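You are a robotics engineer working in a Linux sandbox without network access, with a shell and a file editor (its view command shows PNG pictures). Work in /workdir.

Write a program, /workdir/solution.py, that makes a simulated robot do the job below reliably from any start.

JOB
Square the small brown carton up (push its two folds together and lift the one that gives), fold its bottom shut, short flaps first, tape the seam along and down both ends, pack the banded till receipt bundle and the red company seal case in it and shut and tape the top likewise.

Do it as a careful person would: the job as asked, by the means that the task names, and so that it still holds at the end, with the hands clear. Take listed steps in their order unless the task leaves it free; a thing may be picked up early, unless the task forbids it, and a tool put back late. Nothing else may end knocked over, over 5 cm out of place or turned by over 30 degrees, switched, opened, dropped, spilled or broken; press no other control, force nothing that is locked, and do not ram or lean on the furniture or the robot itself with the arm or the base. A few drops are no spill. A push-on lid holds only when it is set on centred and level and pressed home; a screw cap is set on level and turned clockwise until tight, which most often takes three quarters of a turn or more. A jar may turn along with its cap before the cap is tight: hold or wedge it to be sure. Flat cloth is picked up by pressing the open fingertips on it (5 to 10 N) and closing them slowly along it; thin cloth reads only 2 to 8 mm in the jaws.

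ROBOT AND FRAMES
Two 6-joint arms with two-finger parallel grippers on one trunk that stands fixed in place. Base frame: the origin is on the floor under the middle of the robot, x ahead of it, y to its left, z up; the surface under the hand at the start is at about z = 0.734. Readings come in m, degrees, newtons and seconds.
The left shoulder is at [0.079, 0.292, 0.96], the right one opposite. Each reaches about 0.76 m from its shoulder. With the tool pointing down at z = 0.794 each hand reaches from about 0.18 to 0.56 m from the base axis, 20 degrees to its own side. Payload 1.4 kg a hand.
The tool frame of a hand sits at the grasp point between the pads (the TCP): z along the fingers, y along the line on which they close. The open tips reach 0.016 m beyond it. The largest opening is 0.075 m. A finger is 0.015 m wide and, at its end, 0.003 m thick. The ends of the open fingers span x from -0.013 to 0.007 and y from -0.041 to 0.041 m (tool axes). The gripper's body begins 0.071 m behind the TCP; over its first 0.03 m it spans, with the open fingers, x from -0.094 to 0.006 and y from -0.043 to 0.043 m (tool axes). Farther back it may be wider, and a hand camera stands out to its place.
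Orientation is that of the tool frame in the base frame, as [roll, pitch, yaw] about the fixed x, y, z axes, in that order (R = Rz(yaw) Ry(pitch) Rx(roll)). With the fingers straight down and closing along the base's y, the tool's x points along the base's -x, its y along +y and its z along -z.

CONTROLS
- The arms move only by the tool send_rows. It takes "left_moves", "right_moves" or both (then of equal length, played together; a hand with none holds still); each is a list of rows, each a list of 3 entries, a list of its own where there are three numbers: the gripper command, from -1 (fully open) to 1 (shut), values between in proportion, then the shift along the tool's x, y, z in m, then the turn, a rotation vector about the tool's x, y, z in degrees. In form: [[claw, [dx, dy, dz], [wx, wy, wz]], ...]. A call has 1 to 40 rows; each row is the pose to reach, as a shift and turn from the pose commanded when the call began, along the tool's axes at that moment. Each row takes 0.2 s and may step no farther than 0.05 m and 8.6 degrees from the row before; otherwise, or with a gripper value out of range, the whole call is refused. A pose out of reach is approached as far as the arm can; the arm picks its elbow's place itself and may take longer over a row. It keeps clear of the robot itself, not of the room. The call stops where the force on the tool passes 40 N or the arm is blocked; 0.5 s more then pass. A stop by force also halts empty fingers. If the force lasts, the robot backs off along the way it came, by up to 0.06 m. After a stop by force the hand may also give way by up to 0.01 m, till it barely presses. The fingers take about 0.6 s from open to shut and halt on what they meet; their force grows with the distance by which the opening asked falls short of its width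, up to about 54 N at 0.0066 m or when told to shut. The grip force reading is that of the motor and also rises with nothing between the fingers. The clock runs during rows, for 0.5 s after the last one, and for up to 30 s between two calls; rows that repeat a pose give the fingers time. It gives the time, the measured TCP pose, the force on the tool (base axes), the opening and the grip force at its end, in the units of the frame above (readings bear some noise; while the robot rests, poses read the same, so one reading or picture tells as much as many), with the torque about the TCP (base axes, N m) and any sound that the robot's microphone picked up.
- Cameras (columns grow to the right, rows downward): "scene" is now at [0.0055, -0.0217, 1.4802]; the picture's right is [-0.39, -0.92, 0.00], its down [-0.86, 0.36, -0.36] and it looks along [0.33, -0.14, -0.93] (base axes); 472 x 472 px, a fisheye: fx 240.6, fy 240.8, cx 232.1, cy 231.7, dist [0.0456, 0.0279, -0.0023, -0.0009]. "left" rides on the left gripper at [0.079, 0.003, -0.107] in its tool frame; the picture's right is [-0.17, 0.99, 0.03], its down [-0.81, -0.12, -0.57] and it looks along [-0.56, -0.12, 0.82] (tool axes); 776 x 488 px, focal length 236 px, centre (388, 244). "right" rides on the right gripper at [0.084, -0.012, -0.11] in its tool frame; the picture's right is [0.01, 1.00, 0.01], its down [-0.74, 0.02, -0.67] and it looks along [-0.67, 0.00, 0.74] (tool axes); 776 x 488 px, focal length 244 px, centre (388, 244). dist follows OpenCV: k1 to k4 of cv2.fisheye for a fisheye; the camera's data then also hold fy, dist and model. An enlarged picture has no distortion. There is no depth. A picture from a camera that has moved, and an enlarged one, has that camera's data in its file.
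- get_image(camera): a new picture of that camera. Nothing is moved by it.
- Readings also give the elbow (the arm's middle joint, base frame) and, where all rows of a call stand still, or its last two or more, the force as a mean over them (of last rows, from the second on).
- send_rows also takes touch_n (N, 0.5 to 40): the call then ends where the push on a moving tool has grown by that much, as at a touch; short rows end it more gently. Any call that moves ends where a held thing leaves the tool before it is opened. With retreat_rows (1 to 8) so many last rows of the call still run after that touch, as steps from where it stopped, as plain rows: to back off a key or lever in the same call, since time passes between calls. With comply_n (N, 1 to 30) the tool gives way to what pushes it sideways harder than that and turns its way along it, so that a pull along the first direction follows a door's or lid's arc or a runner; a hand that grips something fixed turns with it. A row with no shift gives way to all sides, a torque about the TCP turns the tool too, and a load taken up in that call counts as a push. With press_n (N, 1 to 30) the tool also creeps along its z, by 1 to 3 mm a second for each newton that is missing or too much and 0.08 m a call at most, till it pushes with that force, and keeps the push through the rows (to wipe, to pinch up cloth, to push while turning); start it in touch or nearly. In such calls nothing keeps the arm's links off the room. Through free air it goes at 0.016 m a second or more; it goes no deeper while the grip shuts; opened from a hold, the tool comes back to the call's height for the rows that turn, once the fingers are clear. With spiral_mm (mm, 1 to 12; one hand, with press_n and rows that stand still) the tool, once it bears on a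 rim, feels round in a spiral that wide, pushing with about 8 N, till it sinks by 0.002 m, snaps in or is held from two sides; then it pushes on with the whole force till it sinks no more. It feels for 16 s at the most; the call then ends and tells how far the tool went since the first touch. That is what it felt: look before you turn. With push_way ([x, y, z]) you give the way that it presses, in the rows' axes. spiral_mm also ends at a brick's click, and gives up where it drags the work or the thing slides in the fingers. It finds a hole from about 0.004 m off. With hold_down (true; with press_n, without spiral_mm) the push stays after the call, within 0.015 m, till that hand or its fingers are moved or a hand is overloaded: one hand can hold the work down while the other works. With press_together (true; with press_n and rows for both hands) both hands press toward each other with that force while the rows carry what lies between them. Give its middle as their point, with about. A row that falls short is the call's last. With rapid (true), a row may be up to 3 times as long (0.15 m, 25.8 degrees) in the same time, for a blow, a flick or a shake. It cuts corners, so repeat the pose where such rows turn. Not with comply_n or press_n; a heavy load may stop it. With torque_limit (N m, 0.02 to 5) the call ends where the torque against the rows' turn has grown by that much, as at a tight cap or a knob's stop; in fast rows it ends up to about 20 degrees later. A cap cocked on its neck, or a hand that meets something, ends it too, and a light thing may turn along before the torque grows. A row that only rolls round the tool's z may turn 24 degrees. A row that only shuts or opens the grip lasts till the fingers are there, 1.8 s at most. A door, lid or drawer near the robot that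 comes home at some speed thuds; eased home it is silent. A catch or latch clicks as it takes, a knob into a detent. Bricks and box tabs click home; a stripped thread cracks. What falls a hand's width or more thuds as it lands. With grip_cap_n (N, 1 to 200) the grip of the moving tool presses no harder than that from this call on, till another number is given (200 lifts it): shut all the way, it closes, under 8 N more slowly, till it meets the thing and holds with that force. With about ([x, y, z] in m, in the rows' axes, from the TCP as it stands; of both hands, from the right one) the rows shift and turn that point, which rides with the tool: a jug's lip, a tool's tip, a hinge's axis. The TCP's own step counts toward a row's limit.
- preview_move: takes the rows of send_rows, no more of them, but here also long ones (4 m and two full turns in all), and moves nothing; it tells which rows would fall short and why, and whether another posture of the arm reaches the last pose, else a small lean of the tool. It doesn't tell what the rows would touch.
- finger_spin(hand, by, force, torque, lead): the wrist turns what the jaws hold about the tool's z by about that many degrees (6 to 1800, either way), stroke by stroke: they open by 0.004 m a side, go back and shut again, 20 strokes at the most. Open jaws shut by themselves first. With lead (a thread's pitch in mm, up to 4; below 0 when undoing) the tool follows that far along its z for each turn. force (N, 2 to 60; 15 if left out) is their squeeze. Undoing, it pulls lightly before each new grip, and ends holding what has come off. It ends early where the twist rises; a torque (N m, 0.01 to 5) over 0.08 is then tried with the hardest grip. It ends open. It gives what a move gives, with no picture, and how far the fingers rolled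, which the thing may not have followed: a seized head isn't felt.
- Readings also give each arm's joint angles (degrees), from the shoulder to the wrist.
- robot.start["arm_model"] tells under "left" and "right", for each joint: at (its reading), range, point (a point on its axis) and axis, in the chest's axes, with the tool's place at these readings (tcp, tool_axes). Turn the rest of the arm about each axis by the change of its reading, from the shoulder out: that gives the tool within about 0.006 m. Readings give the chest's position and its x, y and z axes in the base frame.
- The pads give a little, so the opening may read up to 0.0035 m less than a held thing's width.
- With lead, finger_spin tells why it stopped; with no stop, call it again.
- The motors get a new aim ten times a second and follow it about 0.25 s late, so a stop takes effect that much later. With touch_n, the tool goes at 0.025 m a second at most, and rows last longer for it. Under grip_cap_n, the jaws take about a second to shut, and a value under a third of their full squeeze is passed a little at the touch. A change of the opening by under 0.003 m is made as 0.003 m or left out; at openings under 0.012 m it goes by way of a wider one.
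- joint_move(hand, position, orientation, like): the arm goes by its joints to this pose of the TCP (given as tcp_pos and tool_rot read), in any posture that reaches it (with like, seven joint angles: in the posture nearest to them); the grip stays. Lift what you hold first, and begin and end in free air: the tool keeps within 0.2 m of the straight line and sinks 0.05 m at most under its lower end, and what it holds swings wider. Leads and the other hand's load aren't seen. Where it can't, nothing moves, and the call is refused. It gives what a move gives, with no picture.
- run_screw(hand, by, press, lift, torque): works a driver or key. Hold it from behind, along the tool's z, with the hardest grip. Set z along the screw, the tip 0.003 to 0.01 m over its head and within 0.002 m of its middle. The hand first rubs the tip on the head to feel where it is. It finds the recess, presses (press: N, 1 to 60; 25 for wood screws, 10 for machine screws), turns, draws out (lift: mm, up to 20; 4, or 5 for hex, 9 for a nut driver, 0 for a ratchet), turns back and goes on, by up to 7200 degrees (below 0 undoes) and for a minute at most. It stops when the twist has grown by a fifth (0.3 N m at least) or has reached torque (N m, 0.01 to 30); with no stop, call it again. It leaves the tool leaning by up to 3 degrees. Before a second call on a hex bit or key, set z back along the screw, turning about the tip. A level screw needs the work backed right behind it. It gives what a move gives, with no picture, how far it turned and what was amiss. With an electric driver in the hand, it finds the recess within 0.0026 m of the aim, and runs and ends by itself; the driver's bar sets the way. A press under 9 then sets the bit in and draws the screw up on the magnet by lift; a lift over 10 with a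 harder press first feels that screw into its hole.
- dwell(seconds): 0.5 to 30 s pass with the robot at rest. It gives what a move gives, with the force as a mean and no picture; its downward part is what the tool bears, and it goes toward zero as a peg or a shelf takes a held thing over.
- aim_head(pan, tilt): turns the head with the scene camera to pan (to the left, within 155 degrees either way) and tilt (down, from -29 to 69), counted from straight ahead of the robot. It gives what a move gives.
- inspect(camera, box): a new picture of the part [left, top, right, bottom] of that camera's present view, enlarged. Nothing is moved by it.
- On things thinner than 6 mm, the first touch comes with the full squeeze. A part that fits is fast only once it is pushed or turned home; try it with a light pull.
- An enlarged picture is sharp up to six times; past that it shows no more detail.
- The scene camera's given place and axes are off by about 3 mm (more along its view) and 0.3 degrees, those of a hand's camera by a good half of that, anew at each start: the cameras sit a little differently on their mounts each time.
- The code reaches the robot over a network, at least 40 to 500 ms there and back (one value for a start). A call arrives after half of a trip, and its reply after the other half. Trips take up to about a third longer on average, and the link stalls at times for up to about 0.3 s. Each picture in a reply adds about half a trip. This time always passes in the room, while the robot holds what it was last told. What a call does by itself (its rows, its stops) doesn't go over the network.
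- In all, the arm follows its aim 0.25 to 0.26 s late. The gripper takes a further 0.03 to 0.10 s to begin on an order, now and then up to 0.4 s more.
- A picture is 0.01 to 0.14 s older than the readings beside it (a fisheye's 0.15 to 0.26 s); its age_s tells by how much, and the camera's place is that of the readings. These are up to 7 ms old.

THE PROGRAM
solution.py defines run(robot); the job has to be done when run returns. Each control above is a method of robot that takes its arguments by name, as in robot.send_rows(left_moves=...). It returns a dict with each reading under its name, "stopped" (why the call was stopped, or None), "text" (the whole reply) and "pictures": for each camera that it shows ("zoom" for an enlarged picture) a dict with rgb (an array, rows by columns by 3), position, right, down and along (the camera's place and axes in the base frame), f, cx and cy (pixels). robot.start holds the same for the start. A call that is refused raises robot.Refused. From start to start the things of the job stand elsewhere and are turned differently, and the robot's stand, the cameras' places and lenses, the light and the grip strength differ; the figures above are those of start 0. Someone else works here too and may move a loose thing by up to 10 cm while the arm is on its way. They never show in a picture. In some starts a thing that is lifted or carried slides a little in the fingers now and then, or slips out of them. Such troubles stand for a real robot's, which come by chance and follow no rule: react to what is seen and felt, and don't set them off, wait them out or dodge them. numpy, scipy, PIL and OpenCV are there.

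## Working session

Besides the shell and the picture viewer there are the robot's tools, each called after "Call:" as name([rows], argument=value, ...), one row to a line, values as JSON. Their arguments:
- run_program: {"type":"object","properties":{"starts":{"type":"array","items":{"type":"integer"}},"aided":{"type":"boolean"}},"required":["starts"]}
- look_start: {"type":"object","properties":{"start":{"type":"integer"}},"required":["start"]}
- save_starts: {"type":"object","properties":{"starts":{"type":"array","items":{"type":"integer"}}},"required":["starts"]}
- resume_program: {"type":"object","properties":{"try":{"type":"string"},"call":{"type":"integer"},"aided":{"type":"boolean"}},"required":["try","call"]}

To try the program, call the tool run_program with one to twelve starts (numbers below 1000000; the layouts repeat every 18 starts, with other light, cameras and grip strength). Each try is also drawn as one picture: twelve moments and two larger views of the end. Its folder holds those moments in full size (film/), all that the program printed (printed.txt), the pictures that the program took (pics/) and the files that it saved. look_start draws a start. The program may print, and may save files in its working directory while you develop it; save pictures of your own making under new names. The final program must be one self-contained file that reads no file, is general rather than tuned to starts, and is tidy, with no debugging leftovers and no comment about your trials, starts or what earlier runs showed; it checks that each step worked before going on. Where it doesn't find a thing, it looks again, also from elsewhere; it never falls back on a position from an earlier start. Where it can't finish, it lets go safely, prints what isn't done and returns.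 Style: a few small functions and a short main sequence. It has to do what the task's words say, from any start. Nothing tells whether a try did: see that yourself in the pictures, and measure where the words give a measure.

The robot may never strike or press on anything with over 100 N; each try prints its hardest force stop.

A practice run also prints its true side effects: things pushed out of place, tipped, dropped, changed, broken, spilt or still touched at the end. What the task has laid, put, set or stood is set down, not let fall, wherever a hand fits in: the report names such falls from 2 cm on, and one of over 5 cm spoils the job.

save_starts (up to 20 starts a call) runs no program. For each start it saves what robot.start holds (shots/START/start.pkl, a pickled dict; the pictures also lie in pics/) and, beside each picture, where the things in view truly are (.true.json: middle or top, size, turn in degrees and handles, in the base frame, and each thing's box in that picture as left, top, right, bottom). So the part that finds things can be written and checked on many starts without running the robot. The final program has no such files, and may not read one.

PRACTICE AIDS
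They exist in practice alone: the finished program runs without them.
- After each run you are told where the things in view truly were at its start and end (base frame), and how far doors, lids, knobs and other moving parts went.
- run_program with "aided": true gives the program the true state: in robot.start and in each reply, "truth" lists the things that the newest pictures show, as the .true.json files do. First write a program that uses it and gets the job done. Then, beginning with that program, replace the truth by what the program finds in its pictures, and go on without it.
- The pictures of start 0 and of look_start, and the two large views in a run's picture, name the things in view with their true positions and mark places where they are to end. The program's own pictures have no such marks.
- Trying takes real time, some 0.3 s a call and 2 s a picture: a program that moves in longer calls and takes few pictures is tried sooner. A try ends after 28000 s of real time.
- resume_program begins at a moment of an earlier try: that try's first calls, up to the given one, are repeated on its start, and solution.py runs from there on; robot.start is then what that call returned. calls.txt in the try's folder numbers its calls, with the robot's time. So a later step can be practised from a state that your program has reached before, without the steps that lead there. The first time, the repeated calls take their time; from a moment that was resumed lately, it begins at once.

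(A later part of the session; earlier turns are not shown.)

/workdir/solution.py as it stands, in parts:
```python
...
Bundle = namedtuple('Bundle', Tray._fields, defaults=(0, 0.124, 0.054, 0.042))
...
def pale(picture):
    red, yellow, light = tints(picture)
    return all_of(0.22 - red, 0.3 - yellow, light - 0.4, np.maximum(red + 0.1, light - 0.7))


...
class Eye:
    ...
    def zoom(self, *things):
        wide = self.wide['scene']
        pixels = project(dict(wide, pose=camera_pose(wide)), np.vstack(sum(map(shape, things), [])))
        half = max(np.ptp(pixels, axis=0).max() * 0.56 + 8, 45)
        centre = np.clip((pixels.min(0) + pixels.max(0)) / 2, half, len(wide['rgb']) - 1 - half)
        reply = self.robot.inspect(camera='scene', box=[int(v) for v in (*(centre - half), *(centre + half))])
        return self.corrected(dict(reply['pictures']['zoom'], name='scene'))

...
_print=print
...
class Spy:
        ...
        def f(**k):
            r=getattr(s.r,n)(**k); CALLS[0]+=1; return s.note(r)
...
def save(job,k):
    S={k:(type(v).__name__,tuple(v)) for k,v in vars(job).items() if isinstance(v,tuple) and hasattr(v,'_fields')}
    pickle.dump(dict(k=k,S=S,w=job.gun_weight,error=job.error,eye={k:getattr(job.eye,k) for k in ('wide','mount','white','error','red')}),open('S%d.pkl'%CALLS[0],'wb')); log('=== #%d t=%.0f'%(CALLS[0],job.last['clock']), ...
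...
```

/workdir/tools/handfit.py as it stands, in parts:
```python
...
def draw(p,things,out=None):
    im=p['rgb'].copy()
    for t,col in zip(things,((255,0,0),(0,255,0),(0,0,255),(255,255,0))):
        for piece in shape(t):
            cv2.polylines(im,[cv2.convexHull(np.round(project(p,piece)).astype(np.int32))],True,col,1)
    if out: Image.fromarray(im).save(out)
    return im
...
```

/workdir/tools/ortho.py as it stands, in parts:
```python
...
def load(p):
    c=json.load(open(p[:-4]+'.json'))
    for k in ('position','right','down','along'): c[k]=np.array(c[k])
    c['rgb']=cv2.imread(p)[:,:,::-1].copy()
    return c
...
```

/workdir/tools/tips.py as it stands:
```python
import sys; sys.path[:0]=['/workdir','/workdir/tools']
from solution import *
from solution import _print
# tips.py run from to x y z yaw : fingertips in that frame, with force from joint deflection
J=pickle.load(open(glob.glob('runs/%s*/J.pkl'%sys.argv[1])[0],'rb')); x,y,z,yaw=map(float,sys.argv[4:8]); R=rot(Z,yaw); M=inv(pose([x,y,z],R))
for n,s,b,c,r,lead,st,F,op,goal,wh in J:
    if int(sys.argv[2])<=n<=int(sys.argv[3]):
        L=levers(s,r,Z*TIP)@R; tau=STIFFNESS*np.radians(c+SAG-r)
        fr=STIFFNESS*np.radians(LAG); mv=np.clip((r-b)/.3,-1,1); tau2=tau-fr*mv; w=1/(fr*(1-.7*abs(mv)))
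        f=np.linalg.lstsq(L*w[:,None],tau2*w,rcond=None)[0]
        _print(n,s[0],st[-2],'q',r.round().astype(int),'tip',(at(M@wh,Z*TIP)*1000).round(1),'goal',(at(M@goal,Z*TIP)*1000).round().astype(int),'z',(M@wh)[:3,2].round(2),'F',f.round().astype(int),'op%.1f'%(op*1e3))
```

```bash
cd /workdir; cat > /tmp/a.py <<'E'
import sys; sys.path+=['/workdir/tools']
from handfit import *
from solution import _print
ims=[]
for r in ('084_start1','084_start3'):
  for e in [e for e in pickle.load(open(f'runs/{r}/L.pkl','rb')) if e['thing'][0]=='Bundle'][:2]:
    p=e['p']; t=Bundle(*e['thing'][1]); im=draw(p,[t]); m=np.uint8(pale(p)*255)
    ims.append(np.vstack([cv2.resize(im,(400,400)),cv2.resize(np.dstack([m]*3),(400,400))]))
fs=sorted(glob.glob('runs/084_start3/pics/*zoom.png'),key=lambda f:int(f.split('/')[-1][:3]))
_print([f[-12:-9] for f in fs[-30:]])
g=lambda n: cv2.resize(np.array(Image.open([f for f in fs if int(f[-12:-9])>=n][0]).convert('RGB')),(400,400))
ims.append(np.vstack([g(322),g(343)]))
Image.fromarray(np.hstack(ims)).save('/tmp/m.png')
E
python3 /tmp/a.py; python3 tools/tips.py 084_start3 266 294 .436 -.124 .721 -46 | grep " l " | sed -E 's/goal \[[^]]*\] //; s/ +/ /g'
```

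```text
['277', '282', '285', '290', '291', '293', '302', '305', '308', '309', '311', '316', '321', '322', '326', '327', '329', '334', '339', '340', '341', '344', '351', '353', '361', '363', '382', '384', '402', '405']
266 l swing q [-14 49 65 64 -4 36] tip [-187.5 273.7 107.6] z [ 0.18 -0.02 -0.98] F [-1 1 -1] op74.6
268 l pack q [-14 57 67 53 -4 35] tip [-178.8 276.2 29. ] z [ 0.18 -0.02 -0.98] F [0 0 1] op74.6
269 l take q [-14 57 67 52 -4 35] tip [-177.9 277.2 29.1] z [ 0.18 -0.02 -0.98] F [ 0 -1 -3] op53.5
270 l pack q [-12 38 51 79 -4 36] tip [-192.3 281.6 253.2] z [ 0.3 0.07 -0.95] F [1 0 1] op53.5
271 l swing q [-42 41 48 75 -9 -85] tip [-50.7 -24.1 277.3] z [ 0.38 -0.17 -0.91] F [1 1 1] op53.5
273 l pack q [-43 64 54 48 -9 -87] tip [ 4.1 -30.1 62.4] z [ 0.34 -0.17 -0.93] F [1 0 1] op53.3
274 l pack q [-43 65 54 46 -9 -87] tip [ 6.7 -30.4 52.1] z [ 0.34 -0.17 -0.92] F [ 0 0 -1] op64.3
275 l pack q [-41 40 48 73 -9 -86] tip [-42.3 -20.9 288.2] z [ 0.43 -0.17 -0.89] F [ 0 -1 -2] op64.3
276 l swing q [ 56 -11 101 84 4 -5] tip [-628.7 233.9 301.2] z [-0.06 0.19 -0.98] F [0 0 1] op64.3
283 l swing q [ -2 54 64 49 -21 48] tip [-168.6 356.9 80.1] z [ 0.49 -0.08 -0.87] F [-1 0 3] op57.4
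285 l pack q [ -5 67 53 45 -20 45] tip [-129.6 358.2 17. ] z [ 0.49 -0.07 -0.87] F [ 1 0 -1] op57.4
286 l take q [ -5 67 53 44 -19 45] tip [-128.4 360.3 17.5] z [ 0.49 -0.06 -0.87] F [ 1 0 -2] op32.9
287 l pack q [ -1 40 56 60 -21 49] tip [-167.8 368. 234. ] z [ 0.59 0.03 -0.81] F [-2 -1 5] op32.9
288 l swing q [-43 39 51 71 -9 -85] tip [-49. -26.1 279.5] z [ 0.41 -0.16 -0.9 ] F [0 0 1] op32.9
290 l pack q [-43 60 54 48 -8 -87] tip [ 18.4 -29.7 101.3] z [ 0.41 -0.16 -0.9 ] F [ 1 -1 -3] op32.9
291 l pack q [-43 63 54 47 -8 -87] tip [ 11.2 -29.7 72.9] z [ 0.37 -0.16 -0.92] F [0 0 1] op42.0
292 l pack q [-42 38 52 71 -9 -86] tip [-47.9 -22.1 282.7] z [ 0.42 -0.16 -0.89] F [ 0 0 -1] op42.0
293 l swing q [ 56 -11 100 85 4 -5] tip [-628.5 235.1 302.7] z [-0.06 0.18 -0.98] F [ 0 0 -2] op42.0
```

View /tmp/m.png

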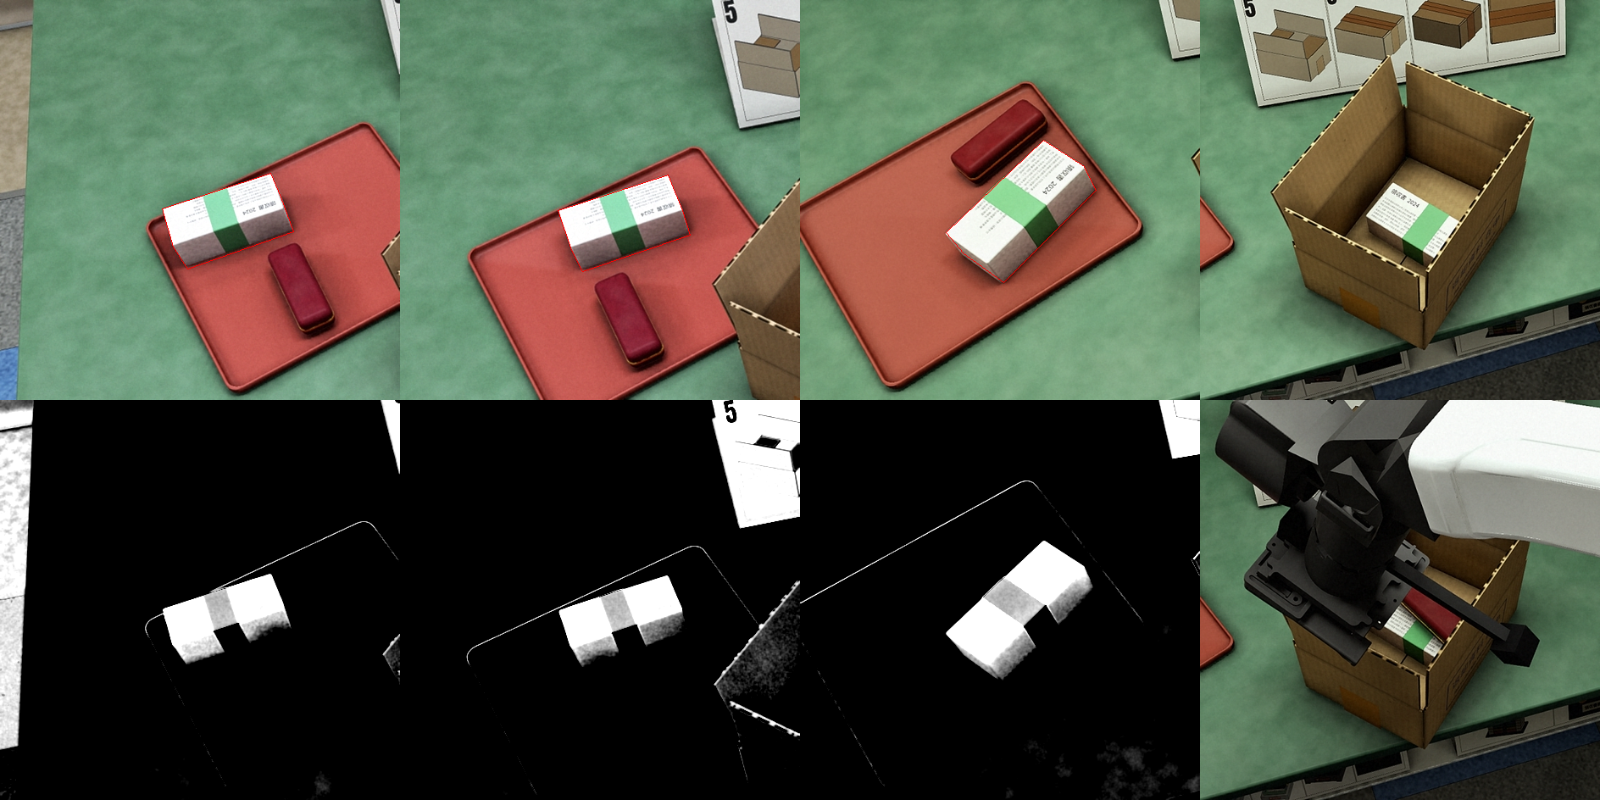

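```bash
cd /workdir && ls dev tools && wc -l dev/*.py
```

```text
dev:
all.py
base.py
c1.py
c2.py
dbg.py
dbg2.py
dbg3.py
e1.py
e10.py
e11.py
e12.py
e13.py
e14.py
e15.py
e16.py
e17.py
e18.py
e19.py
e2.py
e20.py
e3.py
e4.py
e5.py
e6.py
e7.py
e8.py
e9.py
eye.py
eye_old.py
geo.py
geo_old.py
gunlib.py
job.py
moves.py
plan.py
t1.py
t2.py
t_sq.py
t_tape.py

tools:
appr.py
cal.py
cal10.py
cal2.py
cal3.py
cal4.py
cal5.py
cal6.py
cal7.py
cal8.py
cal9.py
cols.py
dry.py
dry2.py
dry3.py
drypack.py
easemap.py
easemap2.py
envelope.py
flexfit.py
gunsearch.py
handfit.py
kfit.py
lane2.py
layouts.py
limit.py
mont.py
ortho.py
planmap.py
pnp2.py
pnp_flat.py
replan.py
roller.py
rollf.py
shape.py
sub.py
t1.py
t2.py
tips.py
tplan.py
ts.py
turnsearch.py
     1 dev/all.py
   247 dev/base.py
    18 dev/c1.py
    15 dev/c2.py
    63 dev/dbg.py
    26 dev/dbg2.py
    87 dev/dbg3.py
    15 dev/e1.py
    25 dev/e10.py
    33 dev/e11.py
    36 dev/e12.py
    28 dev/e13.py
    29 dev/e14.py
    21 dev/e15.py
    28 dev/e16.py
    23 dev/e17.py
    18 dev/e18.py
    22 dev/e19.py
    41 dev/e2.py
    27 dev/e20.py
    24 dev/e3.py
    30 dev/e4.py
    29 dev/e5.py
    25 dev/e6.py
    19 dev/e7.py
    27 dev/e8.py
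    29 dev/e9.py
   418 dev/eye.py
   264 dev/eye_old.py
   270 dev/geo.py
   220 dev/geo_old.py
    11 dev/gunlib.py
   254 dev/job.py
   309 dev/moves.py
   108 dev/plan.py
     1 dev/t1.py
     8 dev/t2.py
    16 dev/t_sq.py
     6 dev/t_tape.py
  2871 total
```

```bash
cd /workdir && cat dev/geo.py
```

```text
"""Erects a flat carton, tapes its bottom, packs two things into it and tapes its top."""
from collections import namedtuple
from contextlib import suppress
from itertools import chain, combinations, pairwise, product

import cv2
import numpy as np
from scipy.spatial.transform import Rotation

X, Y, Z = np.eye(3)
SIDES = ('left', 'right')
WIDE, TIP = 0.075, 0.016


class Trouble(Exception):
    """A step has not worked."""


# ---------------------------------------------------------------- poses

def unit(v):
    return np.asarray(v, float) / np.linalg.norm(v)


def rot(axis, deg):
    return cv2.Rodrigues(unit(axis) * np.radians(deg))[0]


def rotvec(R):
    return np.degrees(Rotation.from_matrix(R).as_rotvec())


def pose(p=(0, 0, 0), R=np.eye(3)):
    T = np.eye(4)
    T[:3, :3], T[:3, 3] = R, p
    return T


def nudge(d):
    """The pose of a shift in mm and a turn in degrees."""
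    return pose(np.divide(d[:3], 1000), cv2.Rodrigues(np.radians(d[3:]))[0])


def axes(z, x):
    z = unit(z)
    x = unit(x - z * np.dot(x, z))
    return np.column_stack([x, np.cross(z, x), z])


def inv(T):
    return pose(-T[:3, :3].T @ T[:3, 3], T[:3, :3].T)


def at(T, p):
    return np.asarray(p, float) @ T[:3, :3].T + T[:3, 3]


def shifted(T, d):
    return pose(T[:3, 3] + d, T[:3, :3])


def above(T, height):
    return shifted(T, Z * height)


def backed(T, distance):
    return T @ pose(-Z * distance)


def blend(A, B, t):
    turn = np.radians(rotvec(A[:3, :3].T @ B[:3, :3]))
    return pose(A[:3, 3] + t * (B[:3, 3] - A[:3, 3]), A[:3, :3] @ cv2.Rodrigues(t * turn)[0])


def gap(A, B):
    return np.linalg.norm(A[:3, 3] - B[:3, 3]), np.linalg.norm(rotvec(A[:3, :3].T @ B[:3, :3]))


def tips(T):
    return at(T, Z * TIP)


def span(A, B):
    return np.linalg.norm(tips(A) - tips(B))


def hand(point, away, pitch=0, lean=0):
    """The fingertips on a point, the camera opposite to `away`: pitched toward that way, then leaned about it."""
    R = rot(away, lean) @ rot(np.cross(away, Z), pitch) @ axes(-Z, -away)
    return pose(point - R[:, 2] * TIP, R)


# ---------------------------------------------------------------- arms

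BASE = {'left': np.array([0.06, 0.3, 0.96]), 'right': np.array([0.06, -0.3, 0.96])}
LIMITS = np.array([[-148, 148], [-88, 118], [2, 175], [-88, 88], [-88, 88], [-118, 118]], float)
UPPER, FORE, BEND, WRIST, HAND = 0.264, 0.2523, 13.76, 0.074, np.array([0.0445, 0, 0.166])
STIFFNESS = np.array([80, 80, 80, 10, 10, 10])
LAG, SAG, PLAY = np.array([0.62, 1.37, 0.98, 0.7, 1.0, 0.75]), np.array([0, 0.15, 0.15, 0.25, 0, 0]), 0.19
PARKED = {'left': np.array([60, -10, 100, 80, 0, 0.]), 'right': np.array([-70, -10, 100, 80, 0, 0.])}


def joints(side, T):
    """Joint angles (pan, shoulder, elbow, pitch, yaw, roll) and the stretch, 1 at the end of the reach."""
    R = T[:3, :3]
    w = T[:3, 3] - R @ HAND - BASE[side]
    pan = np.arctan2(w[1], w[0])
    out, across = np.array([np.cos(pan), np.sin(pan), 0]), np.array([-np.sin(pan), np.cos(pan), 0])
    pitch, yaw = np.arctan2(R[:, 2] @ out, R[2, 2]) % (2 * np.pi), np.arcsin(np.clip(R[:, 2] @ across, -1, 1))
    unrolled = out * np.cos(pitch) - Z * np.sin(pitch)
    roll = np.arctan2(-unrolled @ R[:, 1], unrolled @ R[:, 0])
    r, h = w @ out - 0.02 - WRIST * np.sin(pitch), w[2] - WRIST * np.cos(pitch)
    elbow = np.arccos(np.clip((r * r + h * h - UPPER ** 2 - FORE ** 2) / (2 * UPPER * FORE), -1, 1))
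    shoulder = np.arctan2(r, h) - np.arctan2(FORE * np.sin(elbow), UPPER + FORE * np.cos(elbow))
    q = np.degrees([pan, shoulder, elbow, pitch - shoulder - elbow, yaw, roll]) + [0, 0, BEND, -BEND, 0, 0]
    return q, np.hypot(r, h) / (UPPER + FORE)


def tool(side, q):
    """The pose of the tool at these joint angles."""
    slopes = np.radians([q[1], q[1] + q[2] - BEND, q[1] + q[2] + q[3]])
    lengths, pan = np.array([UPPER, FORE, WRIST]), rot(Z, q[0])
    R = pan @ rot(Y, q[1] + q[2] + q[3]) @ rot(X, -q[4]) @ rot(Z, q[5])
    return pose(BASE[side] + pan @ [0.02 + lengths @ np.sin(slopes), 0, lengths @ np.cos(slopes)] + R @ HAND, R)


def bent(side, T, change):
    return tool(side, joints(side, T)[0] + change)


def margin(side, T):
    """Degrees left to the nearest joint limit, or their like to the robot's own body; below 0 out of reach."""
    q, stretch = joints(side, T)
    beyond = np.maximum(abs(at(T, [[0, 0, 0], [0.084, 0, -0.122], -HAND])) - [0.14, 0.38, 0.9], 0)
    body = (np.linalg.norm(beyond, axis=1) - [0.04, 0.035, 0.065]).min()
    return min((q - LIMITS[:, 0]).min(), (LIMITS[:, 1] - q).min(), (0.975 - stretch) * 250, body * 400)


def levers(side, q, point):
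    """How a point of the tool moves with each joint, in metres a radian."""
    return (np.array([at(tool(side, q + d), point) for d in np.eye(6)]) - at(tool(side, q), point)) / np.radians(1)


def loaded(side, T, force, point=(0, 0, TIP)):
    """The pose to ask for, so that the soft arm stands at T while this point of the tool pushes with the force."""
    q, stretch = joints(side, T)
    if stretch >= 1 or not np.any(force):
        return T
    return tool(side, q + np.degrees(levers(side, q, point) @ force / STIFFNESS))


def ease(side, way):
    return min(margin(side, T) for T in way)


def easiest_of(side, choices, way):
    """The first choice whose way lies well within reach, else the best."""
    tried = []
    for choice in choices:
        tried.append((ease(side, way(choice)), choice))
        if tried[-1][0] > 10:
            break
    return max(tried, key=lambda t: t[0])[1]


def easiest(side, ways):
    return easiest_of(side, ways, list)


class Rig:
    """Both arms. Poses are true ones: the joints' errors and their friction are made up for."""

    def __init__(self, robot):
        self.robot, self.last = robot, robot.dwell(seconds=0.5)
        self.error = {s: np.zeros(9) for s in SIDES}
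        self.lead = {s: np.zeros(6) for s in SIDES}
        self.jaws = {s: WIDE for s in SIDES}
        self.sent, self.goal = {}, {}
        for side in SIDES:
            self.restart(side)

    def reading(self, side):
        R = Rotation.from_euler('xyz', self.last[side + '_tool_rot'], degrees=True).as_matrix()
        return pose(self.last[side + '_tcp_pos'], R)

    def angles(self, side):
        """The joint angles with the gears' play, which the hand's weight or the last move has taken up."""
        q = joints(side, self.reading(side))[0]
        wrist = np.tanh(levers(side, q, [-0.035, 0, -0.105])[3:, 2] / 0.012)
        return q - PLAY * np.r_[self.lead[side][0] / LAG[0], 0, 0, wrist]

    def where(self, side, angles=None):
        angles = self.angles(side) if angles is None else angles
        return shifted(tool(side, angles + self.error[side][:6]), self.error[side][6:])

    def opening(self, side):
        return self.last[side + '_opening']

    def restart(self, side):
        """Makes the commanded pose a known one."""
        self.sent[side] = self.reading(side)
        with suppress(self.robot.Refused):
            self.last = self.robot.joint_move(hand=side, position=self.last[side + '_tcp_pos'],
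                                              orientation=self.last[side + '_tool_rot'])
        self.goal[side], self.lead[side] = self.where(side), np.zeros(6)

    def row(self, side, T):
        old, new = (joints(side, shifted(U, -self.error[side][6:]))[0] for U in (self.goal[side], T))
        self.goal[side], self.lead[side] = T, np.clip(self.lead[side] + 3 * (new - old), -LAG, LAG)
        return tool(side, np.clip(new - self.error[side][:6] + self.lead[side] - SAG, *(LIMITS + [0.5, -0.5]).T))

    def send(self, aims):
        steps = {s: [inv(self.sent[s]) @ aim[s] for aim in aims] for s in aims[0]}
        rows = {s + '_moves': [[1 - 2 * self.jaws[s] / WIDE, D[:3, 3].tolist(), rotvec(D[:3, :3]).tolist()]
                               for D in steps[s]] for s in steps}
        try:
            self.last = self.robot.send_rows(**rows)
        except self.robot.Refused as refusal:
            self.last = dict(self.last, stopped=str(refusal))
        self.sent.update(aims[-1])
        trouble = self.last['stopped'] or 'short by' in self.last['text'] and 'an arm falls short'
        if trouble:
            note('short', self.last['text'])
            for side in SIDES:
                self.restart(side)
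            raise Trouble(trouble)

    def move(self, left=None, right=None, speed=0.15, spin=30):
        """Takes one hand or both through poses; lists of equal length are played together."""
        ways = {s: list(np.reshape(w, (-1, 4, 4))) for s, w in zip(SIDES, (left, right)) if w is not None}
        if min(ease(s, w) for s, w in ways.items()) < -6:
            raise Trouble('a place is out of reach')
        ways = {s: [self.goal[s], *w, w[-1]] for s, w in ways.items()}
        aims = [{s: self.sent[s] for s in ways}]
        for i in range(min(map(len, ways.values())) - 1):
            count = int(np.max([np.divide(gap(*w[i:i + 2]), (speed / 5, spin / 5)) for w in ways.values()])) + 1
            for t in np.arange(1, count + 1) / count:
                old, new = aims[-1], {s: self.row(s, blend(*w[i:i + 2], t)) for s, w in ways.items()}
                parts = int(np.max([np.divide(gap(old[s], new[s]), (0.049, 8.4)) for s in ways])) + 1
                aims += [{s: blend(old[s], new[s], (k + 1) / parts) for s in ways} for k in range(parts)]
        for first in range(1, len(aims), 40):
            self.send(aims[first:first + 40])

    def swing(self, left=None, right=None):
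        """Takes one hand or both to a pose by the joints."""
        ends = {s: (joints(s, self.goal[s])[0], joints(s, T)[0]) for s, T in zip(SIDES, (left, right)) if T is not None}
        self.move(**{s: [tool(s, q) for q in np.linspace(*ends[s], 9)[1:]] for s in ends}, speed=0.22, spin=40)

    def grip(self, **widths):
        """Sets the jaws. Letting a thing go may end the call early, so it is then sent again."""
        self.jaws.update(widths)
        for _ in range(2):
            with suppress(Trouble):
                return self.send([{s: self.sent[s] for s in widths}] * 3)

    def take(self, **widths):
        self.grip(**dict.fromkeys(widths, 0))
        self.check_hold(**widths)

    def require(self, fact, otherwise):
        if not fact:
            raise Trouble(otherwise)

    def check_hold(self, **widths):
        for side, width in widths.items():
            self.require(max(width - 0.009, 0.0005) < self.opening(side) < width + 0.008,
                         f'the {side} hand does not hold what it should')

    def park(self, *sides):
        self.swing(**{s: tool(s, PARKED[s]) for s in sides or SIDES})
```

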